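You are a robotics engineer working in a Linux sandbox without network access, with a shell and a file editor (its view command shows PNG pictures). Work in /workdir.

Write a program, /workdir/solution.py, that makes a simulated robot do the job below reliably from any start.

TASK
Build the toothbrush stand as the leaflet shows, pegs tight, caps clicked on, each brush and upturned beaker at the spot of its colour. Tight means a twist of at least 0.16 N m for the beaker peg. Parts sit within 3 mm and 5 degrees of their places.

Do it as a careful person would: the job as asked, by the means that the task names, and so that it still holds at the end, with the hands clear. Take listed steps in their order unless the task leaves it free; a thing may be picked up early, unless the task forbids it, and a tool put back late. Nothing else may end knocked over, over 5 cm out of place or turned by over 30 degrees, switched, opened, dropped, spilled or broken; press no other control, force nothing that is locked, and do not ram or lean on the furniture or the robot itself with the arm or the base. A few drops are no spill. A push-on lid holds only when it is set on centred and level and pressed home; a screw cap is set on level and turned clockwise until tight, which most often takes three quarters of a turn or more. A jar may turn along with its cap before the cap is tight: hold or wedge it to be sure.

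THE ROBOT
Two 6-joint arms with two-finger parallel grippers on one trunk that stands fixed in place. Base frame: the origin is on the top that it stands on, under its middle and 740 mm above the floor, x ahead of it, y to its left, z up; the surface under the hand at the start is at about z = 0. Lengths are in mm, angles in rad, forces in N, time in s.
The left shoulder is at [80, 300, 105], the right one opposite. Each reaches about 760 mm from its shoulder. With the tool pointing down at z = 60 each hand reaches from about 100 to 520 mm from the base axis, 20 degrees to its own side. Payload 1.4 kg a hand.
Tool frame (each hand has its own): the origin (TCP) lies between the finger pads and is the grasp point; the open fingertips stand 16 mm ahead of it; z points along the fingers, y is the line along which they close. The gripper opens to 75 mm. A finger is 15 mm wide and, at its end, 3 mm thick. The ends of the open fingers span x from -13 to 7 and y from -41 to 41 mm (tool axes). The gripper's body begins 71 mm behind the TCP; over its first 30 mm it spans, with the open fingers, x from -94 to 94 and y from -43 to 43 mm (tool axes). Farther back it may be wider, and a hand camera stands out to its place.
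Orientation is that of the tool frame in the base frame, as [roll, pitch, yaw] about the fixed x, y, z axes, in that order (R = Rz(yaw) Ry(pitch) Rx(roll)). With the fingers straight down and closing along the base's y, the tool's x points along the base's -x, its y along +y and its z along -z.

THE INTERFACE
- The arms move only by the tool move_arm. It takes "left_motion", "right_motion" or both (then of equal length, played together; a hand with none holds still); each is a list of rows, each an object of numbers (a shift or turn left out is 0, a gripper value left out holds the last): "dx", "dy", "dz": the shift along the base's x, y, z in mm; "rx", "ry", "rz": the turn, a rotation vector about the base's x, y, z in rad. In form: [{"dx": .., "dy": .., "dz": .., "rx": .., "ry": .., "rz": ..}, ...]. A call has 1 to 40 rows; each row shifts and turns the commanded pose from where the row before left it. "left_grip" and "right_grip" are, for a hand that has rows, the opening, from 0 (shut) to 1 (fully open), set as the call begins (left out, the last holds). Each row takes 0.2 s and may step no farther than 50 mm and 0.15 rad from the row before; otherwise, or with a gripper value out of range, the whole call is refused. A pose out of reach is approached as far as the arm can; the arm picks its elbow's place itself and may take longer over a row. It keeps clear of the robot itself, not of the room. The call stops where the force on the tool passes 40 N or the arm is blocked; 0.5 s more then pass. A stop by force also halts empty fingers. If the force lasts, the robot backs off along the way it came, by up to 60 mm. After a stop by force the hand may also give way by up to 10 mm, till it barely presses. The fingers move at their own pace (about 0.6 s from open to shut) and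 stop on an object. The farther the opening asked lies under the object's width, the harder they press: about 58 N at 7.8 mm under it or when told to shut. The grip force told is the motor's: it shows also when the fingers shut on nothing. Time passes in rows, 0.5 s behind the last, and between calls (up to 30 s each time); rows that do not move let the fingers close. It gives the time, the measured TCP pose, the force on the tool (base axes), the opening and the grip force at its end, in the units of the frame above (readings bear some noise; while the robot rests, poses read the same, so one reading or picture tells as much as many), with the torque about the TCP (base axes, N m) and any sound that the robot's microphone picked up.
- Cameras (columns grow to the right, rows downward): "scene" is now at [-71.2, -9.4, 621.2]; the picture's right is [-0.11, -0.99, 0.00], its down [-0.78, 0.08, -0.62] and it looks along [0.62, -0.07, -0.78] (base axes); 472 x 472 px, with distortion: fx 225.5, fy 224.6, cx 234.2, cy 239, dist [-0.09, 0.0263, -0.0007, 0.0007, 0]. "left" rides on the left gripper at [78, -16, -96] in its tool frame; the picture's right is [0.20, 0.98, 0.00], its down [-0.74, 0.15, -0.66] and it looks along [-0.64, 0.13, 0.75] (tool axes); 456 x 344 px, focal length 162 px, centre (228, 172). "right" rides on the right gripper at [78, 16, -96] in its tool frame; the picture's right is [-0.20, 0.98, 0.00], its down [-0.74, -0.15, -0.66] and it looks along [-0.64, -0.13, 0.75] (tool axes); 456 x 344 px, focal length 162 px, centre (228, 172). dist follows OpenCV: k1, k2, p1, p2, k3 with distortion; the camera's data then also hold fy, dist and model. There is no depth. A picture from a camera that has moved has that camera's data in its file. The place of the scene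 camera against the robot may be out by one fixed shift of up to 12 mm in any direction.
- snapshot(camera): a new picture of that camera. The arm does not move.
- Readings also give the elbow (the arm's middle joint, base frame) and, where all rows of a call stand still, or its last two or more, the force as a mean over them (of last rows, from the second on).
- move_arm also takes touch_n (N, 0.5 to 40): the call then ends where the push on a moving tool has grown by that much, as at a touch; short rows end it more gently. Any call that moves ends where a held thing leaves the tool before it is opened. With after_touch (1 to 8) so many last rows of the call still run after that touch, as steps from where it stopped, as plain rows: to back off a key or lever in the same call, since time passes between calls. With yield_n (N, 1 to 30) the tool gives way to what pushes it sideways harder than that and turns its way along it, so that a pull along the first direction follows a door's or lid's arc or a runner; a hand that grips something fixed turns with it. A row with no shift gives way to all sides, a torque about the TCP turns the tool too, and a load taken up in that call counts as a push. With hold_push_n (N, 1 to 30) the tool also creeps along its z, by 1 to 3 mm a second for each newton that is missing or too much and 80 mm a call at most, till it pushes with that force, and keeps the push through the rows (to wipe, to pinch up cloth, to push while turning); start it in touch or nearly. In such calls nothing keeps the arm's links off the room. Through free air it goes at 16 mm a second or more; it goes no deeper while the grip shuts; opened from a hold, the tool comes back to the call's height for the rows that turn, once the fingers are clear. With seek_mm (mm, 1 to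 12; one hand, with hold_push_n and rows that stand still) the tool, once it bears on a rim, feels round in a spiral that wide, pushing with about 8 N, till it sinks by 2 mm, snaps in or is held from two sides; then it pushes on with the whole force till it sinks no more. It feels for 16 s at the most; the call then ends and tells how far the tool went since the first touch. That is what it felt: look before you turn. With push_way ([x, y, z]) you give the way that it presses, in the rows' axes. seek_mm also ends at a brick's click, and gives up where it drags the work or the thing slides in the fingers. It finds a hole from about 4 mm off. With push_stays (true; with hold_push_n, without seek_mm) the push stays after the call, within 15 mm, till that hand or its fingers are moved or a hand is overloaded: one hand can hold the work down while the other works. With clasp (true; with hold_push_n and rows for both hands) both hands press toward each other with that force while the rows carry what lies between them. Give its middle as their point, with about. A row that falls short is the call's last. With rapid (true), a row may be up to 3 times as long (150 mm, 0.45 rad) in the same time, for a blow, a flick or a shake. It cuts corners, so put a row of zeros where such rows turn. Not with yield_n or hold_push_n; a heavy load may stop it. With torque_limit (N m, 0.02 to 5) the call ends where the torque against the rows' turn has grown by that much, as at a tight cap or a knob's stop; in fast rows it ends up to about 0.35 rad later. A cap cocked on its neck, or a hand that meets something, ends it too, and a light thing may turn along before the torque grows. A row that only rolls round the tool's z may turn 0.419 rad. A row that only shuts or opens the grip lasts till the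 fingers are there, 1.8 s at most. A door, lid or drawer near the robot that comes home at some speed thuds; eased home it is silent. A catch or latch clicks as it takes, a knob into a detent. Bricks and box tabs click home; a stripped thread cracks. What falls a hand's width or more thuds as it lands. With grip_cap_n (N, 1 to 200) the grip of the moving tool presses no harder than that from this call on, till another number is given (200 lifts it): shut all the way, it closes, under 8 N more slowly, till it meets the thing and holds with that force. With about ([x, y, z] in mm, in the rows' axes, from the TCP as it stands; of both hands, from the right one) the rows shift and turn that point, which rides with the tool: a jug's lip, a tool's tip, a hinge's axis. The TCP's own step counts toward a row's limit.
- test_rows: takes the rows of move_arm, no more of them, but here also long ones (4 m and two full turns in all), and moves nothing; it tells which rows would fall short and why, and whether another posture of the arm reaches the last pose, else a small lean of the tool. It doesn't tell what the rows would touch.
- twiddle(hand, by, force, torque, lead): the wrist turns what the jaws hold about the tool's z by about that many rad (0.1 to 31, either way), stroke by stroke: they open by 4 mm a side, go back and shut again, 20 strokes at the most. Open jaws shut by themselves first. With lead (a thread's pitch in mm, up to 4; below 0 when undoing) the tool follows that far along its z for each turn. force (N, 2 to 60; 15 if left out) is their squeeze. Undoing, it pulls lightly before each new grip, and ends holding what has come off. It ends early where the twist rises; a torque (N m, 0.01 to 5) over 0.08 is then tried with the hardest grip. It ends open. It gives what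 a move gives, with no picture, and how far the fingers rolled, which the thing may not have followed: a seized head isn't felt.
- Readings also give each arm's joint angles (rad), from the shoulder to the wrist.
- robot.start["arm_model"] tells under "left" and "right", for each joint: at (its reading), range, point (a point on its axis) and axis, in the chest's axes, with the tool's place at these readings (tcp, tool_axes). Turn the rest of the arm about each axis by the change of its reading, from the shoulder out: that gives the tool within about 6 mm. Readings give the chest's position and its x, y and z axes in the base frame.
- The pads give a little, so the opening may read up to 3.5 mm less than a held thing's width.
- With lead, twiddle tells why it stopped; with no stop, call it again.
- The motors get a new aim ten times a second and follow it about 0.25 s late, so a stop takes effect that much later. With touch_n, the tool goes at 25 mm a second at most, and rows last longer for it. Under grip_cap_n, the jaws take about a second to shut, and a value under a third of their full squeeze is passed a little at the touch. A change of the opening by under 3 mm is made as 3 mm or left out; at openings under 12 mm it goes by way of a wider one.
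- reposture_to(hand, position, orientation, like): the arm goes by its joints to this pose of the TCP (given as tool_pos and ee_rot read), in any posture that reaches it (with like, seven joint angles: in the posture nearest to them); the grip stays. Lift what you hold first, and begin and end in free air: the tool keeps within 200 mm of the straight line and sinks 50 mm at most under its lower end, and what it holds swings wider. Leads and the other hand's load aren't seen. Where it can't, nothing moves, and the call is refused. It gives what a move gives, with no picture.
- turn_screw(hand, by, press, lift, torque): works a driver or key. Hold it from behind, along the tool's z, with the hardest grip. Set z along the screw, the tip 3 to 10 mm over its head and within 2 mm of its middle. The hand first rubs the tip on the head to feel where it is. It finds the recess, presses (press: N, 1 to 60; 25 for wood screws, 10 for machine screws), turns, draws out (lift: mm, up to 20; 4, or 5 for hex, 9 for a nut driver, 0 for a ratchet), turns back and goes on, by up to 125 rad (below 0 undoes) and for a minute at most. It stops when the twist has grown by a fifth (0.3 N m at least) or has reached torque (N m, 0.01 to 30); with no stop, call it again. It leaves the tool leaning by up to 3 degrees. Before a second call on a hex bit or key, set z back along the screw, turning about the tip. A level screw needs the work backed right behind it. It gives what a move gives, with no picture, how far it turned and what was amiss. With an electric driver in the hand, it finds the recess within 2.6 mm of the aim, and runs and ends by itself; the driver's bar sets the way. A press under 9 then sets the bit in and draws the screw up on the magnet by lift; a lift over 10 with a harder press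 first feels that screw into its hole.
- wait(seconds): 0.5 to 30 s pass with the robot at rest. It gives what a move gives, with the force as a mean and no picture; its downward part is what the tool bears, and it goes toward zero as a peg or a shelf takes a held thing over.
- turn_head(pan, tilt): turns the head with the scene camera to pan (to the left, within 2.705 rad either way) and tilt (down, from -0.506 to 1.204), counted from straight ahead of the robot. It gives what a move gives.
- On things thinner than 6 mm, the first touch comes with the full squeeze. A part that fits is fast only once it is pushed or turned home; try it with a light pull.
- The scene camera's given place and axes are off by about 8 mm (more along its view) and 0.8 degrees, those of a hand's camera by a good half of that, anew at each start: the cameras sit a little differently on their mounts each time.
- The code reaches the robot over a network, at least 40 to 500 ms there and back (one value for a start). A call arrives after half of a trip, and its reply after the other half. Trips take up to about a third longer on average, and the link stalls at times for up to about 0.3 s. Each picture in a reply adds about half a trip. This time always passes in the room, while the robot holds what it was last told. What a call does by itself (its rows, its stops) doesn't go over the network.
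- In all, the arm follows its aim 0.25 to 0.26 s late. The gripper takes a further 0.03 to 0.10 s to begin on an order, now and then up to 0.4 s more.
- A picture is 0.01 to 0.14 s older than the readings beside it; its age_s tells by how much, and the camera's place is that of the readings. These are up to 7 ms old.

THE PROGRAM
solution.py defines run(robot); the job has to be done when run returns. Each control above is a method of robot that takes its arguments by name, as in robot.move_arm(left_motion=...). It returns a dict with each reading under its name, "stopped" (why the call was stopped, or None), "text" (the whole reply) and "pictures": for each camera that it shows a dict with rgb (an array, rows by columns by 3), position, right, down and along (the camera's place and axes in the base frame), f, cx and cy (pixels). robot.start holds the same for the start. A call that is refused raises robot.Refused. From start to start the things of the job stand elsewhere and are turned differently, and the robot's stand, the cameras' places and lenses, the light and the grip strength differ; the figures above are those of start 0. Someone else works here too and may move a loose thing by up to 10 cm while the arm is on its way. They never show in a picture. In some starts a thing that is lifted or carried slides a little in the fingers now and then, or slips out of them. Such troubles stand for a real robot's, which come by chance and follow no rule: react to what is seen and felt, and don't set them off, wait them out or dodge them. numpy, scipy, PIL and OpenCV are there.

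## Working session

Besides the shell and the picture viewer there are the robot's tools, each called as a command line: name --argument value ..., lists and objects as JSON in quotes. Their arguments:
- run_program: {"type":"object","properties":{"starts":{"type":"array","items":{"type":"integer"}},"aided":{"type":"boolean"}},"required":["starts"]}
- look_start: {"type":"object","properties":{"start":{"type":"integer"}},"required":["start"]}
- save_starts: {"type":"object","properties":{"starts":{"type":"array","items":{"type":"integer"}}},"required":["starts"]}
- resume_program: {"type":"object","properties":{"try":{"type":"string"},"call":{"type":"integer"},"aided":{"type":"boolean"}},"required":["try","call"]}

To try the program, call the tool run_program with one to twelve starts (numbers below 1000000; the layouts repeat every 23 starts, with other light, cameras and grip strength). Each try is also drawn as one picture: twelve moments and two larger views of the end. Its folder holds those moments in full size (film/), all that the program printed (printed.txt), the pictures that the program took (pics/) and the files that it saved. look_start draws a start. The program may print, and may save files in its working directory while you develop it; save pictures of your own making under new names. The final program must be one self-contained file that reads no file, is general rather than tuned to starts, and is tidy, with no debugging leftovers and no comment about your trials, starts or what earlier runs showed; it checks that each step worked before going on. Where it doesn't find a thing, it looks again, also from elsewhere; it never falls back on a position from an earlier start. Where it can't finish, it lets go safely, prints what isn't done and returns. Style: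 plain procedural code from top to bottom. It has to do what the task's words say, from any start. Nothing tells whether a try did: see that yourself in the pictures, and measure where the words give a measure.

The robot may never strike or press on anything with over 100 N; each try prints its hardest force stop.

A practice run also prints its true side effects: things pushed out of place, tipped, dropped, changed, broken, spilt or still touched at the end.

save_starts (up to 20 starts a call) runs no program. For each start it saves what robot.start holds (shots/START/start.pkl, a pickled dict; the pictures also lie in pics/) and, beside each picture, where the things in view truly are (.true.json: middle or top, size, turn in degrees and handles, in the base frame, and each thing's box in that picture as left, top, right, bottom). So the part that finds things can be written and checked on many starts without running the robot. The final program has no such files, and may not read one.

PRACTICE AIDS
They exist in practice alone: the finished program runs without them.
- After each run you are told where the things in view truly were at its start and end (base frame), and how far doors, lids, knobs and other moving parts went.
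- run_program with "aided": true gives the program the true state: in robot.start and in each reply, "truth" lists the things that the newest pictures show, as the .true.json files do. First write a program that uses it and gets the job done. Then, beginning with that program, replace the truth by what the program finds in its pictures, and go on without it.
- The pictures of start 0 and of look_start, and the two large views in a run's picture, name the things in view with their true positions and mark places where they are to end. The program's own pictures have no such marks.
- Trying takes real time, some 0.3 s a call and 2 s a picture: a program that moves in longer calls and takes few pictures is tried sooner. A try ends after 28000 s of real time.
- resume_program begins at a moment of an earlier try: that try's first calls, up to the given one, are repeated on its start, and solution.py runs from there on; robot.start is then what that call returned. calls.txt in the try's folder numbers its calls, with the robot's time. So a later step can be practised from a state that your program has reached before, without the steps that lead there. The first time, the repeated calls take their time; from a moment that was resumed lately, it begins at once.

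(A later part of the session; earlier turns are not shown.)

```bash
cd /workdir; cat src/a_geometry.py src/b_parts.py
```

```text
"""Builds the toothbrush stand with two arms.

Every thing is a few convex solids whose outlines are fitted to the pictures. One Kalman
filter holds the places of the things together with the errors of arms and cameras.
Lengths are in mm, angles in rad, and a pose is a 4 x 4 matrix.
"""
from types import SimpleNamespace as Bag

import cv2
import numpy as np
from numpy.linalg import inv, norm
from scipy.ndimage import binary_fill_holes, label
from scipy.optimize import linear_sum_assignment
from scipy.sparse.csgraph import dijkstra
from scipy.spatial.distance import cdist
from scipy.spatial.transform import Rotation

PI = np.pi
X, Y, Z = 0, 1, 2
RANDOM = np.random.default_rng(0)
cv2.setNumThreads(1)


# ---------------------------------------------------------------- geometry

def pose_of(rotation, position):
    pose = np.zeros(np.broadcast_shapes(np.shape(rotation)[:-2], np.shape(position)[:-1]) + (4, 4))
    pose[..., :3, :3], pose[..., :3, 3], pose[..., 3, 3] = rotation, position, 1
    return pose


def shift(x=0.0, y=0.0, z=0.0):
    return pose_of(np.eye(3), np.stack(np.broadcast_arrays(x, y, z), -1))


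def turn(axis, angle):
    i, j = (axis + 1) % 3, (axis + 2) % 3
    pose = np.zeros(np.shape(angle) + (4, 4))
    pose[..., i, i] = pose[..., j, j] = np.cos(angle)
    pose[..., j, i] = np.sin(angle)
    pose[..., i, j] = -pose[..., j, i]
    pose[..., axis, axis] = pose[..., 3, 3] = 1
    return pose


def twist(step):
    """The pose for a shift followed by a rotation vector."""
    step = np.asarray(step, float)
    return pose_of(Rotation.from_rotvec(step[..., 3:]).as_matrix(), step[..., :3])


def untwist(pose):
    return np.concatenate([pose[..., :3, 3], Rotation.from_matrix(pose[..., :3, :3]).as_rotvec()], -1)


def adjoint(pose):
    """Takes a small twist from the pose's own axes to those of its parent."""
    (x, y, z), rotation = pose[:3, 3], pose[:3, :3]
    out = np.zeros((6, 6))
    out[:3, :3] = out[3:, 3:] = rotation
    out[:3, 3:] = np.array([[0, -z, y], [z, 0, -x], [-y, x, 0]]) @ rotation
    return out


def carry(pose, points):
    return np.asarray(points) @ np.swapaxes(pose[..., :3, :3], -1, -2) + (
        pose[..., None, :3, 3] if pose.ndim > 2 else pose[:3, 3])


def unit(vectors):
    return vectors / (norm(vectors, axis=-1, keepdims=True) + 1e-12)


def loft(low, high, role="body"):
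    """The convex solid between two polygons.

    A "body" has its thing's paint, and so has a "smooth" one, which shows no creases. A "mark" is a hole or a
    spot on a face. A "blind" solid is only in the way.
    """
    low, high = np.array(low, float), np.array(high, float)
    n = len(low)
    i, j = np.arange(n), (np.arange(n) + 1) % n
    corners = np.r_[low, high]
    centre = corners.mean(0)
    middles = np.r_[(low + low[j] + high + high[j]) / 4, [low.mean(0), high.mean(0)]]
    ends = [np.cross(end[1] - end[0], end[2] - end[1]) for end in (low, high)]
    normals = unit(np.r_[np.cross(low[j] - low + high[j] - high, high - low + high[j] - low[j]), ends])
    normals *= np.sign(((middles - centre) * normals).sum(1))[:, None]
    edges = np.r_[np.c_[i, j, i, 0 * i + n], np.c_[i + n, j + n, i, 0 * i + n + 1], np.c_[j, j + n, i, j]]
    return Bag(corners=corners, centre=centre, radius=norm(corners - centre, axis=1).max(), middles=middles,
               normals=normals, offsets=(normals * middles).sum(1), edges=edges, role=role, faint=False,
               sharp=(normals[edges[:, 2]] * normals[edges[:, 3]]).sum(1) < 0.7)


def box(x, y, low, high, length, width, role="body"):
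    ring = np.array([(-1, -1), (1, -1), (1, 1), (-1, 1)]) * [length / 2, width / 2] + [x, y]
    return loft(np.c_[ring, [low] * 4], np.c_[ring, [high] * 4], role)


def cone(x, y, low, high, lower_width, upper_width, role="body"):
    angles = np.arange(24) * PI / 12
    ring = np.c_[np.cos(angles), np.sin(angles)] * 0.503
    return loft(np.c_[ring * lower_width + [x, y], [low] * 24], np.c_[ring * upper_width + [x, y], [high] * 24], role)


def faint(solid):
    """A solid whose edges often do not show, so that it tells nothing when they are missing."""
    solid.faint = True
    return solid


def disc(x, y, z, width):
    return cone(x, y, z - 0.02, z + 0.02, width, width, "mark")


def patch(x, y, z, length, width):
    return box(x, y, z - 0.02, z + 0.02, length, width, "mark")


# ---------------------------------------------------------------- the parts

# Ranges of red-over-blue, greenness and lightness, as logarithms taken against the table.
PAINTS = {
    "table": [(-0.06, 0.05), (-0.02, 0.02), (-0.8, 0.6)],
    "cream": [(0.37, 0.55), (0.0, 0.06), (-0.8, 0.9)],
    "white": [(0.24, 0.35), (-0.01, 0.03), (-0.3, 0.9)],
    "paper": [(0.33, 0.45), (-0.01, 0.03), (-0.3, 0.9)],
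    "dark": [(-0.1, 0.45), (-0.1, 0.1), (-4.0, -0.62)],
    "wood": [(0.68, 1.05), (0.02, 0.15), (-1.5, 0.5)],
    "green": [(0.05, 0.3), (0.27, 0.5), (-1.2, 0.5)],
    "orange": [(1.08, 2.0), (0.0, 0.18), (-1.2, 0.7)],
    "yellow": [(1.0, 2.5), (0.27, 0.85), (-1.2, 0.7)],
    "pink": [(0.35, 0.7), (-0.45, -0.22), (-0.6, 0.7)],
    "red": [(0.95, 2.0), (-0.7, -0.28), (-1.4, 0.3)],
}
MODEL_ERROR = np.array([0.15, 0.15, 0.15, 0.0015, 0.0015, 0.0015])
TIGHT, THREAD, SPARE, PATIENCE = 0.16, 8 * PI, 7.0, 30
FOOT_TOP, SOCKET_X, STUD_X, BRUSH_X = 20.5, 86.0, 145.3, (-54, -18, 18, 54)

SPOTS = np.array([(x, -31.8, FOOT_TOP) for x in BRUSH_X] + [(x, -36.3, FOOT_TOP) for x in (-STUD_X, STUD_X)])
SPOT_PAINTS = ["red", "yellow", "pink", "dark", "green", "orange"]

FOOT = [box(0, 0, 0.5, FOOT_TOP, 359.7, 89.6), patch(0, 0, FOOT_TOP, 141.4, 33.25)] \
    + [disc(x, -31.8, FOOT_TOP, 13.6) for x in BRUSH_X] \
    + [solid for side in (-1, 1) for solid in (
        patch(side * SOCKET_X, 0, FOOT_TOP, 12.7, 12.7), disc(side * STUD_X, -36.3, FOOT_TOP, 12.8),
        cone(side * STUD_X, 0, FOOT_TOP, 31, 6, 6, "blind"))]
LEAFLET = [loft(*[[(x, -96, 0), (x, 57, 265), (x, -93, 0)] for x in (-210, 210)], "smooth"),
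           loft(*[[(x, -90, 0), (x, 50, 250), (x, 96, 0)] for x in (-150, 150)], "blind")]
HOLDER = [box(0, 0, 0.5, 20, 109.7, 39.9)]
RACK = [box(0, 0, 0.5, 50, 168.2, 39.7)]
DISH = [box(0, 0, 0.5, 18.2, 140, 32)] + [disc(x, 0, 18.2, 15.3) for x in BRUSH_X]
POST = [box(0, 0, 0, 13, 12, 12), cone(0, 0, 13, 93.3, 18.7, 18.7), cone(0, 0, 93.3, 114.3, 8.85, 8.85)]
BRIDGE = [box(0, 0, 0.5, 12, 203.7, 33.65)] + [disc(x, 0, 12, 16.55) for x in BRUSH_X] \
    + [disc(x, 0, 12, 9.3) for x in (-SOCKET_X, SOCKET_X)]
CAP = [cone(0, 0, 0.5, 16.5, 20.6, 20.9)]
PEG = [cone(0, 0, 0, 12.2, 27.85, 27.85), cone(0, 0, 12.2, 82.5, 11.6, 11.6), cone(0, 0, 82.5, 94.9, 34.8, 34.8)]
BEAKER = [cone(0, 0, 0, 82.7, 55.65, 47.1, "smooth"), cone(0, 0, 82.7, 86.4, 47.1, 43.4, "smooth")]
BRUSH = [cone(0, 0, 0, 96, 11.2, 11.2, "smooth"), faint(cone(0, 0, 96, 119, 11.2, 11.2, "smooth")),
         cone(0, 0, 119, 154.5, 11.2, 4, "smooth"), faint(box(0, 0, 154.5, 185, 11.5, 3, "smooth")),
         box(0, -7, 157, 183, 11, 10, "blind"), faint(box(0, -6.3, 96.5, 118.5, 6, 0.04, "mark"))]


def lying(lower_radius, upper_radius, span, start=0.0):
    """A round thing on its side, resting on two rims that are span apart; the lower one is at height start on it."""
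    return shift(z=lower_radius * np.cos(np.arctan2(upper_radius - lower_radius, span))) \
        @ turn(Y, PI / 2 - np.arctan2(upper_radius - lower_radius, span)) @ shift(z=-start)


def upside_down(height):
    return shift(z=height) @ turn(X, PI)


def surface_points(solids, spacing):
    """Points along all edges of the solids, thinned out to about the given spacing."""
    points = []
    for solid in solids:
        for start, end in solid.corners[solid.edges[:, :2]] if solid.role != "mark" else []:
            points += list(np.linspace(start, end, 2 + int(norm(end - start) / spacing)))
    kept = [points[0]]
    for point in points:
        if norm(kept - point, axis=1).min() > 0.6 * spacing:
            kept.append(point)
    return np.array(kept)


def kind(solids, symmetry, rests=(), spacing=9.0, coarse=1, holds=(), turns=24, squeeze=200, vague=0.0):
    """A kind of thing. It looks the same in symmetry many turns about its z, and starts in the first of its rests.

    Each hold is (x, z, width, reach): a point of the thing that comes between the pads, reach mm ahead of the TCP.
    One picture leaves the distance of a thin thing vague by a share of it.
    """
    return Bag(solids=solids, symmetry=symmetry, rests=list(rests) or [shift()], coarse=coarse, holds=holds, turns=turns,
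               squeeze=squeeze, vague=vague, grasps=None,
               points=surface_points(solids[:1] if coarse > 1 else solids, spacing))


KINDS = {
    "foot": kind(FOOT, 1, spacing=25),
    "leaflet": kind(LEAFLET, 1, spacing=40, coarse=15),
    "rack": kind(RACK, 2),
    "holder": kind(HOLDER, 2),
    "dish": kind(DISH, 2, holds=[(x, 13, 32, 10) for x in (0, -30, 30, -58, 58)], turns=2),
    "post": kind(POST, 4, [lying(9.5, 9.5, 80)], holds=[(0, 75, 19, 4)]),
    "bridge": kind(BRIDGE, 2, holds=[(x, 8, 34, 10) for x in (0, -36, 36, -68, 68)], turns=2),
    "cap": kind(CAP, 24, holds=[(0, 10, 21, 9)]),
    "peg": kind(PEG, 24, [lying(14, 18, 82.5), shift()], holds=[(0, 88.7, 35.5, 4), (0, 88.7, 35.5, -3), (0, 45, 12, 8)]),
    "beaker": kind(BEAKER, 24, holds=[(0, 66, 49, 4)], squeeze=14, vague=0.004),
    "brush": kind(BRUSH, 1, [lying(6, 6, 100)], holds=[(0, 113, 11.5, 6)], vague=0.03),
}
INVENTORY = [("foot", "cream"), ("leaflet", "paper"), ("rack", "wood"), ("holder", "wood"), ("post", "wood"),
             ("post", "wood"), ("brush", "red"), ("brush", "yellow"), ("brush", "pink"), ("brush", "dark"),
             ("bridge", "wood"), ("dish", "white"), ("beaker", "green"), ("beaker", "orange"), ("peg", "white"),
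             ("peg", "white"), ("cap", "dark"), ("cap", "dark")]
FIXTURES = {"post": ("holder", (-28, 28), 7.0), "brush": ("rack", (-60, -20, 20, 60), 4.0)}


def joint(rims=(), ends=((0, 0, 0),), tilts=(-0.3, 0.6), care=0.5, play=(0.3, 0.003, 0.03), spiral=0.5, deep=False):
    """How a thing goes into its place.

    Its ends pass rims at these heights over the place, with the hand tilted to it by no more than tilts. Let go,
    it rests with some play: sideways, in tilt and in yaw. A deep joint is a loose one that is entered far from the hand.
    """
    return Bag(rims=rims, lift=max([24] + [rim + 14 for rim in rims]), ends=np.array(ends, float), tilts=tilts, care=care,
               play=play, spiral=spiral, deep=deep)


JOINTS = {
    "table": joint(tilts=(-PI, PI), care=0, play=(1, 0.01, 0.02)),
    "holder": joint([13], tilts=(-PI, PI), care=0),
    "rack": joint([46], tilts=(-0.3, 1.35), care=0, play=(1, 0.02, 0.1), spiral=0.8, deep=True),
    "dish": joint([6], [(-70, 0, 0), (70, 0, 0)], play=(0.5, 0.003, 0.005)),
    "post": joint([13], tilts=(-0.55, 0.95)),
    "bridge": joint([21], [(-SOCKET_X, 0, 0), (SOCKET_X, 0, 0)], play=(0.5, 0.003, 0.004), spiral=0.8),
    "cap": joint([9], play=(0.5, 0.01, 0), spiral=0.9),
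    "peg": joint([10.5], tilts=(0, 0)),
    "beaker": joint([84], tilts=(-0.6, 1.1), play=(1, 0, 0), spiral=1.5, deep=True),
    "brush": joint([94.8, 15], tilts=(-0.3, 1.35), care=1.5, play=(1, 0.015, 0.12), spiral=1.2, deep=True),
}
```

```bash
cd /workdir; cat src/c_arm.py src/d_filter.py
```

```text
# ---------------------------------------------------------------- the arms

UPPER_ARM, FOREARM, CRANK, WRIST = 264.1, 252.3, 0.2407, 72.9
LINKS = [shift(), shift(x=20), shift(z=UPPER_ARM), shift(-FOREARM * np.sin(CRANK), 0, FOREARM * np.cos(CRANK)),
         shift(z=WRIST), shift()]
AXES = [Z, Y, Y, Y, X, Z]
FLANGE_TO_TCP = shift(44, 0, 167.7)
LOWEST = np.array([-2.5, -1.45, 0.35, -1.47, -1.35, -1.98])
HIGHEST = np.array([2.5, 1.95, 2.9, 1.475, 1.35, 1.98])
LEEWAY = 0.03
FRICTION = np.array([0.008, 0.017, 0.013, 0.010, 0.011, 0.012])
STIFFNESS = np.array([80, 80, 80, 10, 10, 10]) * 1000.0
BACKLASH = np.array([0.0026, 0.0008, 0.0004, 0.001, 0.002, 0.0028])
WANDER = np.array([0.001, 0.001, 0.0012, 0.002, 0.002, 0.002])
FULL_GAP = 75.0

# Balls (x, y, z, radius) that cover the robot: per link in its frame, the hand in the tool's, a finger from its pad.
LINK_BALLS = [(1, 0, 0, z, 41) for z in (40, 85, 130, 175)] + [(1, 0, 0, 215, 50)] \
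    + [(2, x, y, z, 46) for x, z in ((0, 0), (-55, 25)) for y in (-22, 22)] \
    + [(2, -60, 0, z, 39) for z in (75, 115, 155, 195)] \
    + [(3, 0, 0, 0, 44), (3, -35, 0, 30, 38), (3, -52, 0, 73, 40)]
HAND_BALLS = [(-44, 0, z, 35) for z in (-168, -140, -115)] + [(x, y, -88, 25) for x in (-68, -20) for y in (-18, 18)] \
    + [(x, y, -76, 14) for x in (-82, -44, -4) for y in (-32, 32)]
CAMERA_BALLS = [(86, 17, -104, 21), (58, 12, -110, 13), (32, 8, -113, 13), (6, 4, -116, 13)]
FINGER_BALLS = [(2, 1.5, 13, 3), (3, 2, 7, 4), (-4, 2, 7, 4), (2, 2.5, -1, 5), (-10, 2.5, -1, 5)] \
    + [(x, y, -12, 6.5) for x, y in ((1, 1.5), (-10, 0), (-21, -2))] + [(x, y, -26, 9) for x, y in ((-1, 3), (-18, -1), (-33, -4))] \
    + [(x, y, -42, 12) for x, y in ((-3, 7), (-28, -1), (-50, -6))] \
    + [(x, y, -59, 14) for x, y in ((-3, 13), (-30, 6), (-58, 0), (-85, -6))]
# Cuts through a finger: z, its camera side, its back edge, its thickness.
FINGER_CUTS = [(12.1, 6.2, -4.8, 2.65), (0, 6.9, -16, 4.5), (-15, 7.4, -25.9, 6.7), (-35, 8.5, -39.4, 13.7), (-58, 9, -90, 30)]


def chain(base, joints):
    """The frames of the six links and of the tool."""
    frames, pose = [], base
    for k in range(6):
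        pose = pose @ LINKS[k] @ turn(AXES[k], joints[..., k])
        frames.append(pose)
    return frames + [pose @ FLANGE_TO_TCP]


def solve(base, tool):
    """The joint angles for tool poses, NaN where they are out of reach."""
    flange = inv(base) @ tool @ inv(FLANGE_TO_TCP)
    x, y, z = np.moveaxis(flange[..., :3, 3], -1, 0)
    swing = np.arctan2(y, x)
    hand = turn(Z, -swing) @ flange
    pitch = (np.arctan2(hand[..., 0, 2], hand[..., 2, 2]) + 1) % (2 * PI) - 1
    out, up = np.hypot(x, y) - 20 - WRIST * np.sin(pitch), z - WRIST * np.cos(pitch)
    cosine = (out ** 2 + up ** 2 - UPPER_ARM ** 2 - FOREARM ** 2) / (2 * UPPER_ARM * FOREARM)
    bend = np.arccos(np.where(np.abs(cosine) <= 1, cosine, np.nan))
    shoulder = np.arctan2(out, up) - np.arctan2(FOREARM * np.sin(bend), UPPER_ARM + FOREARM * cosine)
    return np.stack([swing, shoulder, bend + CRANK, pitch - shoulder - bend - CRANK,
                     -np.arcsin(np.clip(hand[..., 1, 2], -1, 1)), np.arctan2(hand[..., 1, 0], hand[..., 1, 1])], -1)


def weights(joints):
    """The torque of gravity on each joint, in N m."""
    pitch = joints[..., 1:4].sum(-1)
    wrist = (0.79 + 0.47 * np.cos(joints[..., 4])) * np.sin(pitch)
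    elbow = wrist + 4.8 * np.sin(joints[..., 1] + joints[..., 2] - CRANK)
    side = 0.47 * np.sin(joints[..., 4]) * np.cos(pitch)
    return np.stack([0 * side, elbow + 7.8 * np.sin(joints[..., 1]), elbow, wrist, side, 0 * side], -1)


def joint_errors(arm, joints):
    offset, sag, wander = arm.errors.reshape(3, 6)
    return offset + sag * weights(joints) + wander


def true_frames(arm, joints):
    return chain(arm.base.pose, joints + joint_errors(arm, joints))


def tool_now(arm):
    return true_frames(arm, arm.joints)[6]


def joints_for(arm, tool, leeway=LEEWAY, lean=0.2):
    """What the joints read when the tool truly has these poses; NaN beyond their limits.

    Where the wrist cannot bend down far enough, the tool leans outward, by up to lean.
    """
    def readings(tool):
        joints = solve(arm.base.pose, tool)
        return joints - joint_errors(arm, joints - arm.errors[:6])

    joints = readings(tool)
    excess = np.clip(np.nan_to_num(joints[..., 3]) - HIGHEST[3] - leeway + 0.005, 0, lean)
    if excess.any():
        outward = turn(Z, np.nan_to_num(joints[..., 0]))
        leaning = outward @ turn(Y, -excess) @ inv(outward) @ tool
        joints = readings(pose_of(leaning[..., :3, :3], tool[..., :3, 3]))
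    return np.where(((joints > LOWEST - leeway) & (joints < HIGHEST + leeway)).all(-1, keepdims=True), joints, np.nan)


def hand_balls(arm, gap):
    finger = np.array(FINGER_BALLS) + [0, gap / 2, 0, 0]
    return np.r_[HAND_BALLS, np.array(CAMERA_BALLS) * [1, arm.sign, 1, 1], finger, finger * [1, -1, 1, 1]]


def robot_balls(arm, joints, on_tool):
    """Centres and radii of the balls on the links, followed by those on the tool."""
    frames, links = true_frames(arm, joints), np.array(LINK_BALLS, float)
    centres = [carry(frames[k], links[links[:, 0] == k, 1:4]) for k in (1, 2, 3)] + [carry(frames[6], on_tool[:, :3])]
    return np.concatenate(centres, -2), np.r_[links[:, 4], on_tool[:, 3]]


def hand_solids(gap):
    solids = [box(-42, 0, -101, -58, 104, 130, "blind"), cone(-44, 0, -170, -101, 62, 62, "blind")]
    for side in (-1, 1):
        cuts = [[(front, side * gap / 2, z), (front, side * (gap / 2 + thickness), z), (back, side * gap / 2, z)]
                for z, front, back, thickness in FINGER_CUTS]
        solids += [loft(cuts[k], cuts[k + 1], "smooth" if k < 3 else "blind") for k in range(4)]
    return solids


# ---------------------------------------------------------------- what is known, and how well

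world = Bag(robot=None, arms=[], things=[], fixed=[], frames=[], scene=None, covariance=np.zeros((0, 0)),
            table_colours={}, table=np.zeros((0, 2)), unseen=None, interest=None, spots=0)


def named(name):
    return [thing for thing in world.things if thing.name == name]


def add_unknowns(deviations):
    first = len(world.covariance)
    world.covariance = np.pad(world.covariance, (0, len(deviations)))
    slot = slice(first, first + len(deviations))
    world.covariance[slot, slot] = np.diag(np.square(deviations))
    return slot


def add_frame(pose, deviations, **more):
    frame = Bag(pose=pose, slot=add_unknowns(deviations), **more)
    world.frames.append(frame)
    return frame


def believe(frame, pose, root, support=None):
    """Starts a frame afresh at a pose, with the root of its covariance in its own axes, and maybe on a support."""
    frame.pose, frame.support = pose, support
    world.covariance[frame.slot], world.covariance[:, frame.slot] = 0, 0
    if support:
        link = adjoint(inv(pose) @ support.pose)
        world.covariance[frame.slot] = link @ world.covariance[support.slot]
        world.covariance[:, frame.slot] = world.covariance[:, support.slot] @ link.T
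    world.covariance[frame.slot, frame.slot] += root @ root.T


def doubt_of(pose, sideways, upward, tilt, yaw, about=(0, 0, 0)):
    """The root of a covariance that is given in the parent's axes, about a point of the thing."""
    pivot = shift(*carry(pose, about))
    return adjoint(inv(pose) @ pivot) * [sideways, sideways, upward, tilt, tilt, yaw]


def riders(support):
    return [thing for thing in world.things if thing.support is support and thing.pose is not None]


def loosen(thing, root):
    """Allows for an unseen shift of a thing, along with all that stands on it."""
    spread = np.zeros((len(world.covariance), root.shape[1]))
    for part in [thing] + riders(thing):
        spread[part.slot] = adjoint(inv(part.pose) @ thing.pose) @ root
    world.covariance += spread @ spread.T


def let_wander(arm, travel):
    """The part of the joints' error that no model explains fades as they travel."""
    slot, kept = slice(arm.slot.start + 12, arm.slot.stop), 0.95 * np.exp(-2 * travel)
    arm.errors = arm.errors * np.repeat([1, 1, kept], 6)
    world.covariance[slot] *= kept
    world.covariance[:, slot] *= kept
    world.covariance[slot, slot] += np.diag(WANDER ** 2 * (1 - kept ** 2))


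def attach(pose, slopes, frame):
    """Goes on from a pose to a frame fixed to it. The slopes tell how each unknown twists the result."""
    pose, slopes = pose @ frame.pose, slopes.copy()
    if frame.slot:
        slopes[:, frame.slot] += adjoint(pose)
    return pose, slopes


def tool_with_slopes(arm, joints):
    _, slopes = attach(np.eye(4), np.zeros((6, len(world.covariance))), arm.base)
    frames = true_frames(arm, joints)
    screws = np.stack([adjoint(frames[k])[:, 3 + AXES[k]] for k in range(6)], 1)
    slopes[:, arm.slot] = np.c_[screws, screws * weights(joints), screws]
    return frames[6], slopes


def eye_of(view):
    if view.arm:
        return attach(*tool_with_slopes(view.arm, view.joints[view.arm.side]), view.arm.mount)
    return attach(view.given, np.zeros((6, len(world.covariance))), world.scene)


def place_of(thing, view):
    if thing.holder:
        return attach(*tool_with_slopes(thing.holder, view.joints[thing.holder.side]), thing)
    return attach(np.eye(4), np.zeros((6, len(world.covariance))), thing)


def expected(thing, view):
    """The thing's pose before the camera, and how each unknown twists it in its own axes."""
    (eye, eye_slopes), (place, slopes) = eye_of(view), place_of(thing, view)
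    return inv(eye) @ place, adjoint(inv(place)) @ (slopes - eye_slopes)


def absorb(measure):
    """An iterated Kalman update. measure() gives the misfit and its slopes, both scaled by the noise."""
    frames = [frame for frame in world.frames if frame.pose is not None]
    poses, errors = np.array([frame.pose for frame in frames]), [arm.errors for arm in world.arms]
    step = np.zeros(len(world.covariance))
    for _ in range(3):
        misfit, slopes = measure()
        cross = world.covariance @ slopes.T
        gain = cross @ inv(slopes @ cross + np.eye(len(misfit)))
        step = gain @ (slopes @ step - misfit)
        for frame, pose in zip(frames, poses @ twist([step[frame.slot] for frame in frames])):
            frame.pose = pose
        for arm, before in zip(world.arms, errors):
            arm.errors = before + step[arm.slot]
    world.covariance -= gain @ cross.T
    world.covariance = (world.covariance + world.covariance.T) / 2


def absorb_sighting(thing, view, sighting):
    def measure():
        pose, slopes = expected(thing, view)
        return sighting.weight @ (untwist(inv(sighting.pose) @ pose) - sighting.rest), sighting.weight @ slopes
    absorb(measure)
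```

```bash
cd /workdir; cat src/e_vision.py src/f_find.py
```

```text
# ---------------------------------------------------------------- pictures

def view_of(camera, picture):
    """A picture with its lens, its colours against those of the table, and the robot as it then stood."""
    arm = next((arm for arm in world.arms if arm.side == camera), None)
    rgb = np.asarray(picture["rgb"], np.float32)
    view = Bag(arm=arm, given=given_pose(picture), rgb=rgb, light=(rgb / 255) ** 2.2, maps={},
               focal=np.array([picture["f"], picture.get("fy", picture["f"])]),
               middle=np.array([picture["cx"], picture["cy"]]) - 0.5, lens=np.array(picture.get("dist", [0.0] * 5)))
    if arm:
        note_joints(arm, solve(arm.shoulder, view.given @ inv(arm.given_mount)))
    view.joints = {arm.side: arm.joints for arm in world.arms}
    view.hands = {arm.side: Bag(name="hand", paint="dark", solids=hand_solids(arm.gap), gap=arm.gap, holder=arm,
                                pose=np.eye(4), slot=None, coarse=3, vague=0, loose=False) for arm in world.arms}
    logs = np.log(rgb + 4)
    colours = np.dstack([logs[..., 0] - logs[..., 2], logs[..., 1] - (logs[..., 0] + logs[..., 2]) / 2, logs.mean(2)])
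    lit = colours[:150 if arm else None:2, ::2].reshape(-1, 3)
    lit = lit[lit[:, 2] > np.median(lit[:, 2]) - 0.6]
    bluest = lit[:, 0] < np.percentile(lit[:, 0], 8) + 0.08
    table, before = np.median(lit[bluest], 0), world.table_colours.get(camera)
    if before is not None and table[0] > before[0] + 0.06:
        table = before
    world.table_colours[camera] = table
    view.colours = colours - table
    return view


def given_pose(picture):
    axes = Rotation.from_matrix(np.c_[picture["right"], picture["down"], picture["along"]])
    return pose_of(axes.as_matrix(), np.array(picture["position"], float))


def likeness(view, paint):
    """How much each pixel looks like a paint, from 0 to 1."""
    if paint not in view.maps:
        low, high = np.array(PAINTS[paint], np.float32).T
        outside = np.maximum(np.maximum(low - view.colours, view.colours - high), 0) / np.float32([0.05, 0.04, 0.13])
        view.maps[paint] = np.exp(-0.5 * (outside ** 2).sum(2))
    return view.maps[paint]


def distort(view, flat):
    k1, k2, p1, p2, k3 = view.lens
    if not k1:
        return flat
    square = np.minimum((flat ** 2).sum(-1, keepdims=True), 4)
    return (flat * (1 + square * (k1 + square * (k2 + square * k3)))
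            + 2 * flat[..., :1] * flat[..., 1:] * [p1, p2] + (square + 2 * flat ** 2) * [p2, p1])


def pixels_of(view, points):
    return distort(view, points[..., :2] / np.maximum(points[..., 2:], 1)) * view.focal + view.middle


def rays_of(view, pixels):
    flat = wanted = (pixels - view.middle) / view.focal
    for _ in range(6):
        flat = flat + wanted - distort(view, flat)
    return np.concatenate([flat, np.ones_like(flat[..., :1])], -1)


def lookup(image, pixels):
    return cv2.remap(image, pixels.astype(np.float32), None, cv2.INTER_LINEAR, borderMode=cv2.BORDER_REPLICATE)


def stage(view):
    """All known solids and the balls of the arms, in the camera's frame."""
    to_eye = inv(eye_of(view)[0])
    things = [thing for thing in world.things + world.fixed if thing.pose is not None]
    things += [view.hands[view.arm.side]] if view.arm else []
    tools = {arm.side: true_frames(arm, view.joints[arm.side])[6] for arm in world.arms}
    poses = [to_eye @ (tools[thing.holder.side] @ thing.pose if thing.holder else thing.pose) for thing in things]
    balls = [robot_balls(arm, view.joints[arm.side],
                         np.zeros((0, 4)) if arm is view.arm else hand_balls(arm, view.hands[arm.side].gap))
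             for arm in world.arms]
    return Bag(things=list(zip(things, poses)), centres=carry(to_eye, np.concatenate([b[0] for b in balls])),
               radii=np.concatenate([b[1] for b in balls]))


def first_hits(things, rays):
    """For rays from the camera: the depth of the first solid they meet, and the number of its thing."""
    depths, owners, ways = np.full(len(rays), np.inf), np.full(len(rays), -1), unit(rays)
    for number, (thing, pose) in enumerate(things):
        for solid in thing.solids:
            if solid.role == "mark":
                continue
            centre = carry(pose, solid.centre)
            along = ways @ centre
            near = np.flatnonzero((centre @ centre - along ** 2 < solid.radius ** 2) & (along > -solid.radius))
            if len(near):
                normals = solid.normals @ pose[:3, :3].T
                rates = rays[near] @ normals.T + 1e-12
                reach = (solid.offsets + normals @ pose[:3, 3]) / rates
                entry, leave = np.where(rates < 0, reach, -np.inf).max(1), np.where(rates > 0, reach, np.inf).min(1)
                hit = (entry < leave) & (entry > 0) & (entry < depths[near])
                depths[near[hit]], owners[near[hit]] = entry[hit], number
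    return depths, owners


def behind_arms(scenery, points):
    ways = unit(points)
    along = ways @ scenery.centres.T
    crossed = (scenery.centres ** 2).sum(1) - along ** 2 < (scenery.radii + 3) ** 2
    return (crossed & (along > 0) & (along < norm(points, axis=1)[:, None])).any(1)


def solid_edges(view, solid, pose):
    """Points on the outline and the creases of a solid: each with a neighbour along the edge and one on the face."""
    eye = -pose[:3, 3] @ pose[:3, :3]
    front = solid.normals @ eye > solid.offsets
    one, other = front[solid.edges[:, 2]], front[solid.edges[:, 3]]
    chosen = (one != other) | (one & other & solid.sharp & (solid.role == "body"))
    edges, crease = solid.edges[chosen], (one & other)[chosen]
    if not len(edges):
        return np.zeros((0, 10))
    starts, ends = solid.corners[edges[:, 0]], solid.corners[edges[:, 1]]
    lengths = norm(unit(starts - eye) - unit(ends - eye), axis=1) * view.focal[0] + 1e-9
    count = int(np.clip(lengths.sum() / 2.5, 16, 200))
    stations = (np.arange(count) + 0.5) * lengths.sum() / count
    k = np.searchsorted(np.cumsum(lengths), stations)
    share = ((np.cumsum(lengths)[k] - stations) / lengths[k])[:, None]
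    points = starts[k] * share + ends[k] * (1 - share)
    faces = np.where(front[edges[k, 3]], edges[k, 3], edges[k, 2])
    return np.c_[points, points + 0.01 * unit(ends - starts)[k], points + 0.01 * unit(solid.middles[faces] - points),
                 crease[k]]


def visible_edges(view, scenery, thing, pose):
    """The edges of a thing that the camera can see, with normals that point away from its paint."""
    solids = [solid for solid in thing.solids if solid.role != "blind"]
    found = [solid_edges(view, solid, pose) for solid in solids]
    mark, faint = np.repeat([(solid.role == "mark", solid.faint) for solid in solids], [len(rows) for rows in found], 0).T
    found = np.concatenate(found)
    crease, seen = found[:, 9] > 0, carry(pose, found[:, :9].reshape(-1, 3, 3))
    pixels, along, inward = np.moveaxis(pixels_of(view, seen), 1, 0)
    normals = unit((along - pixels)[:, ::-1] * [1, -1])
    normals *= (np.sign(((pixels - inward) * normals).sum(1)) * np.where(mark, -1, 1))[:, None]
    seen, size = seen[:, 0], np.array(view.rgb.shape[1::-1])
    k = np.flatnonzero((seen[:, 2] > 15) & (pixels > 3).all(1) & (pixels < size - 4).all(1))
    things = [(thing, pose)] + [entry for entry in scenery.things if entry[0] is not thing]
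    beside = [rays_of(view, pixels[k] + side * normals[k]) for side in (2, -2)]
    depths, owners = (hits.reshape(3, -1) for hits in first_hits(things, np.concatenate([seen[k] / seen[k, 2:]] + beside)))
    alike = np.array([other.paint == thing.paint for other, _ in things] + [False])[owners[1]]
    hidden = (depths[0] < seen[k, 2] - 1) | ((depths[1:] < seen[k, 2] - 3) & (owners[1:] > 0)).any(0)
    k = k[~hidden & ~(alike & ~crease[k] & ~mark[k]) & ~behind_arms(scenery, seen[k])]
    return Bag(points=found[k, :3], pixels=pixels[k], normals=normals[k], crease=crease[k], telling=~(crease | faint)[k],
               share=len(k) / max(len(found), 1))


def edge_slopes(view, edges, pose):
    """How far each edge moves along its normal, in pixels, with each component of a twist of the thing."""
    seen = carry(pose, edges.points)
    across = edges.normals * view.focal / seen[:, 2:]
    pull = np.c_[across, -(across * seen[:, :2]).sum(1) / seen[:, 2]] @ pose[:3, :3]
    return np.c_[pull, np.cross(edges.points, pull)]


def match_edges(view, paint, edges, reach):
    """How far along each normal the picture has an edge with the paint behind it, and whether it has one."""
    steps = np.arange(-reach - 3, reach + 3.1, 0.5)
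    line = edges.pixels[:, None] + steps[:, None] * edges.normals[:, None]
    sideways = (edges.normals[:, ::-1] * [0.7, -0.7])[:, None]
    light = sum(lookup(view.light, line + k * sideways) for k in (-1, 0, 1)) / 3
    painted = lookup(likeness(view, paint), line)
    change = norm(np.gradient(light, axis=1), axis=2)
    contrast = norm(np.gradient(light ** 0.45, axis=1), axis=2)
    inner = slice(6, -6)
    peaks = (contrast[:, inner] >= contrast[:, 5:-7]) & (contrast[:, inner] >= contrast[:, 7:-5])
    before, after = np.max([painted[:, k:k - 12] for k in (0, 2, 4)], 0), painted[:, 10:-2]
    scores = peaks * np.minimum(contrast[:, inner], 0.05) * before * np.where(edges.crease[:, None], 1, 1 - 0.7 * after)
    best = (scores * np.exp(-0.5 * (steps[inner] / reach) ** 2)).argmax(1)
    rows = np.arange(len(best))
    window = change[rows[:, None], best[:, None] + np.arange(3, 10)]
    window = np.maximum(window - 0.3 * window.max(1, keepdims=True), 1e-9)
    return steps[best + 6] + window @ np.arange(-1.5, 1.6, 0.5) / window.sum(1), scores[rows, best] > 0.005


def rough_fit(view, scenery, thing, pose, root):
    """Draws poses from what is known and keeps closing in on those that best enclose the thing's paint."""
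    mean, spread = np.zeros(6), 1.3 * np.eye(6)
    for _ in range(7):
        edges = visible_edges(view, scenery, thing, pose @ twist(root @ mean))
        k = np.flatnonzero(~edges.crease)
        if len(k) < 8:
            break
        reach = np.sqrt(((edge_slopes(view, edges, pose) @ root @ spread) ** 2).sum(1).mean())
        if reach < 1:
            break
        k, blur = k[::1 + len(k) // 90], np.clip(reach / 2, 1, 5)
        painted = cv2.GaussianBlur(likeness(view, thing.paint), (0, 0), blur)
        draws = mean + RANDOM.normal(size=(300, 6)) @ spread.T
        pixels = pixels_of(view, carry(pose @ twist(draws @ root.T), edges.points[k]))
        step = (blur + 0.5) * edges.normals[k]
        scores = (lookup(painted, pixels - step) - lookup(painted, pixels + step)).mean(1) - 0.002 * (draws ** 2).sum(1)
        best = draws[np.argsort(-scores)[:30]]
        mean, spread = best.mean(0), np.linalg.cholesky(np.cov(best.T) + 0.1 * spread @ spread.T)
    return mean


def vagueness(thing, pose):
    """The covariance of what one picture cannot tell: how far off a thing is, and how it leans toward the camera."""
    middle = thing.solids[0].centre
    ray = middle + pose[:3, 3] @ pose[:3, :3]
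    across = np.cross(unit(ray), [0, 0, 1])
    root = np.c_[np.r_[ray, 0, 0, 0], np.r_[np.cross(middle, across), across]] * thing.vague
    return root @ root.T


def fit(view, scenery, thing, pose, root):
    """Fits a thing's edges to the picture, from a pose before the camera and the root of its covariance."""
    guess = rough_fit(view, scenery, thing, pose, root)
    for reach in (4, 3, 2, 1.5):
        fitted = pose @ twist(root @ guess)
        edges = visible_edges(view, scenery, thing, fitted)
        if edges.telling.sum() < 8:
            return None
        offsets, found = match_edges(view, thing.paint, edges, reach)
        slopes = edge_slopes(view, edges, fitted)
        noise, rates, start = max(reach / 5, 0.35) * np.where(edges.crease, 1.5, 1), slopes @ root, guess
        misses = offsets
        for scale in (4, 2, 1, 1):
            trust = found / noise ** 2 / (1 + (misses / noise / scale) ** 2)
            guess = np.linalg.solve(rates.T * trust @ rates + np.eye(6), rates.T * trust @ (offsets + rates @ start))
            misses = offsets - rates @ (guess - start)
    good = found & (np.abs(misses) < 0.8)
    information = slopes.T * trust @ slopes + 1e-6 * np.eye(6) / MODEL_ERROR ** 2
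    alone = np.linalg.solve(information, slopes.T * trust @ offsets)
    model_error = np.diag((thing.coarse + 2 * (not view.arm)) * MODEL_ERROR) ** 2 + vagueness(thing, fitted)
    weight = np.linalg.cholesky(inv(inv(information) + model_error)).T
    return Bag(pose=fitted, weight=weight, rest=alone, quality=good[edges.telling].mean(), count=good[~edges.crease].sum(),
               share=edges.share, surprise=norm(guess), best=pose @ twist(root @ guess), edges=edges, offsets=offsets, found=found)


# ---------------------------------------------------------------- finding things and keeping track of them

def root_of(covariance):
    values, vectors = np.linalg.eigh(covariance)
    return vectors * np.sqrt(np.maximum(values, 0))


def convincing(sighting):
    return sighting is not None and sighting.quality > 0.6 and sighting.count >= 10 and sighting.surprise < 6


def merit(sighting):
    return sighting.count / 4 - sighting.surprise ** 2 / 2 if sighting else 0


def weight_of(sighting):
    return sighting.count * sighting.quality ** 3 if sighting else 0


def play_of(thing):
    """The root of the covariance of a slip in the fingers or of a nudge."""
    if thing.holder:
        return adjoint(inv(thing.pose)) * [4, 0.3, 4, 0.02, 0.12, 0.02]
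    return doubt_of(thing.pose, 4, 0.5, 0.02, 0.08 * (thing.kind.symmetry < 24 or thing.pose[2, 2] < 0.9), thing.points.mean(0))


def track(thing, view, doubtful=0.45):
    """Looks for a thing where it is expected. True if seen, False if it is not there, None if it is out of sight."""
    pose, slopes = expected(thing, view)
    scenery = stage(view)
    edges = visible_edges(view, scenery, thing, pose)
    if edges.telling.sum() < 11:
        return None
    covariance = slopes @ world.covariance @ slopes.T + np.diag(2 * thing.coarse * MODEL_ERROR) ** 2 + vagueness(thing, pose)
    sighting = fit(view, scenery, thing, pose, root_of(covariance))
    play = None
    if thing.loose and view.arm and not (convincing(sighting) and sighting.surprise < 3 and sighting.quality > 0.8):
        root = play_of(thing)
        shifted = fit(view, scenery, thing, pose, root_of(covariance + root @ root.T))
        if convincing(shifted) and merit(shifted) > merit(sighting) + 4:
            sighting, play = shifted, root
    thing.sighting = sighting
    if thing.loose and not (thing.holder or thing.engaged) and not (sighting and sighting.quality > doubtful) \
            and find_again(thing, view, 1.5 * weight_of(sighting)):
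        return True
    if not convincing(sighting):
        return False
    if play is not None:
        print("    shifted", thing.name, untwist(inv(pose) @ sighting.best).round(2))  # dev
        loosen(thing, play)
    absorb_sighting(thing, view, sighting)
    return True


def unexplained(view, scenery):
    """The pixels that show neither the robot nor a known thing."""
    height, width = view.rgb.shape[:2]
    grid = np.stack(np.meshgrid(np.arange(1, width, 3), np.arange(1, height, 3)), -1)
    rays = rays_of(view, grid.reshape(-1, 2))
    covered = (first_hits(scenery.things, rays)[1] >= 0) | behind_arms(scenery, 2000 * rays)
    covered = cv2.resize(covered.reshape(grid.shape[:2]).astype(np.uint8), None, fx=3, fy=3, interpolation=cv2.INTER_NEAREST)
    return np.pad(cv2.dilate(covered, np.ones((5, 5))) == 0, (0, 2), "edge")[:height, :width]


def on_level(view, pixels, height):
    """Where the rays through pixels come down to a height; far away if they do not."""
    eye = eye_of(view)[0]
    ways = rays_of(view, pixels) @ eye[:3, :3].T
    return eye[:3, 3] + ways * (eye[2, 3] - height) / np.maximum(-ways[..., 2:], 1e-3)


def guesses(thing, view, free, rests):
    """For each patch of a thing's paint and each way it can rest, the poses on the table that fill the patch best."""
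    to_eye, size = inv(eye_of(view)[0]), np.sort(np.ptp(thing.points, axis=0))
    mask = cv2.morphologyEx(((likeness(view, thing.paint) > 0.5) & free).astype(np.uint8), cv2.MORPH_OPEN, np.ones((2, 2)))
    mask = binary_fill_holes(cv2.morphologyEx(mask, cv2.MORPH_CLOSE, np.ones((3, 3))))
    evidence = np.pad(np.float32(np.where(mask, 1, -1 * free))[1:-1, 1:-1], 1)
    _, _, stats, middles = cv2.connectedComponentsWithStats(mask.astype(np.uint8))
    yaws = np.arange(72) * PI / 36
    for area, middle in zip(stats[1:, 4], middles[1:]):
        for rest in rests:
            points = carry(rest, thing.points)
            centre = points.mean(0)
            spot = on_level(view, middle, centre[2])
            if not over_table(spot) or not 0.12 < area * (carry(to_eye, spot)[2] / view.focal[0]) ** 2 / size[1:].prod() < 4:
                continue
            slides = RANDOM.normal(size=(2, 80, 72)) * size[2] * np.linspace(0, 0.2, 80)[:, None]
            poses = shift(spot[0] + slides[0], spot[1] + slides[1]) @ turn(Z, yaws) @ shift(*-centre[:2])
            spokes = (points - centre)[::1 + len(points) // 40]
            inner, outer = (lookup(evidence, pixels_of(view, carry(to_eye @ poses.reshape(-1, 4, 4), centre + scale * spokes)))
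                            .reshape(80, 72, -1) for scale in (0.85, 1.2))
            scores = np.where(inner.mean(2) > 0.1, inner.mean(2) - 0.3 * (outer > 0.5).mean(2), -np.inf)
            period = 2 * PI / (thing.kind.symmetry if rest[2, 2] > 0.9 else 1)
            for _ in range(3):
                k = np.unravel_index(scores.argmax(), scores.shape)
                if scores[k] > -np.inf:
                    yield poses[k] @ rest
                scores[:, np.abs((yaws - yaws[k[1]] + period / 2) % period - period / 2) < 0.5] = -np.inf


def map_table(view):
    """Adds what a picture shows of the table top to its known outline."""
    mask = cv2.erode((likeness(view, "table") > 0.6).astype(np.uint8), np.ones((3, 3)))
    _, labels, stats, _ = cv2.connectedComponentsWithStats(mask)
    rows, columns = np.nonzero(np.isin(labels, np.flatnonzero(stats[:, 4] > 1500)) & (mask > 0))
    points = on_level(view, np.c_[columns, rows][::7], 0)[:, :2]
    points = np.r_[world.table, points[norm(points, axis=1) < 1200]].astype(np.float32)
    world.table = cv2.convexHull(points)[:, 0]


def over_table(point, margin=-10):
    """Whether a point is on the table and about within reach."""
    return cv2.pointPolygonTest(world.table, (float(point[0]), float(point[1])), True) > margin \
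        and min(norm(point[:2] - arm.shoulder[:2, 3]) for arm in world.arms) < 720


def try_guesses(thing, view, poses, least, fixture=None):
    """Puts a thing at the pose that the picture bears out best, if it bears out any."""
    scenery, to_eye, results = stage(view), inv(eye_of(view)[0]), []
    middle, size = thing.points.mean(0), np.ptp(thing.points, axis=0).max()
    for pose in poses:
        root = doubt_of(pose, 1, 0.5, 0.03, 0.1) if fixture else doubt_of(pose, 3 + size / 20, thing.coarse, 0.015, 0.1, middle)
        eye_slopes = adjoint(inv(pose)) @ eye_of(view)[1]
        if not fixture:
            root = root_of(root @ root.T + eye_slopes @ world.covariance @ eye_slopes.T)
        sighting = fit(view, scenery, thing, to_eye @ pose, root)
        if convincing(sighting) and sighting.share > 0.25 and weight_of(sighting) > least:
            results.append((weight_of(sighting), inv(to_eye) @ sighting.best, pose, sighting))
    if not results:
        return False
    _, pose, guess, thing.sighting = max(results, key=lambda result: result[0])
    if fixture:
        believe(thing, guess, doubt_of(guess, 0.8, 0.3, 0.02, 0.15 if thing.name == "brush" else 0.02), fixture)
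    else:
        level = shift(*carry(pose, middle)[:2]) @ turn(Z, untwist(pose @ inv(guess))[5]) @ shift(*-carry(guess, middle)[:2]) @ guess
        believe(thing, level, doubt_of(level, 30, 0.2, 0.002, 0.3 * (thing.kind.symmetry < 24 or level[2, 2] < 0.9), middle))
    absorb_sighting(thing, view, thing.sighting)
    return True
```

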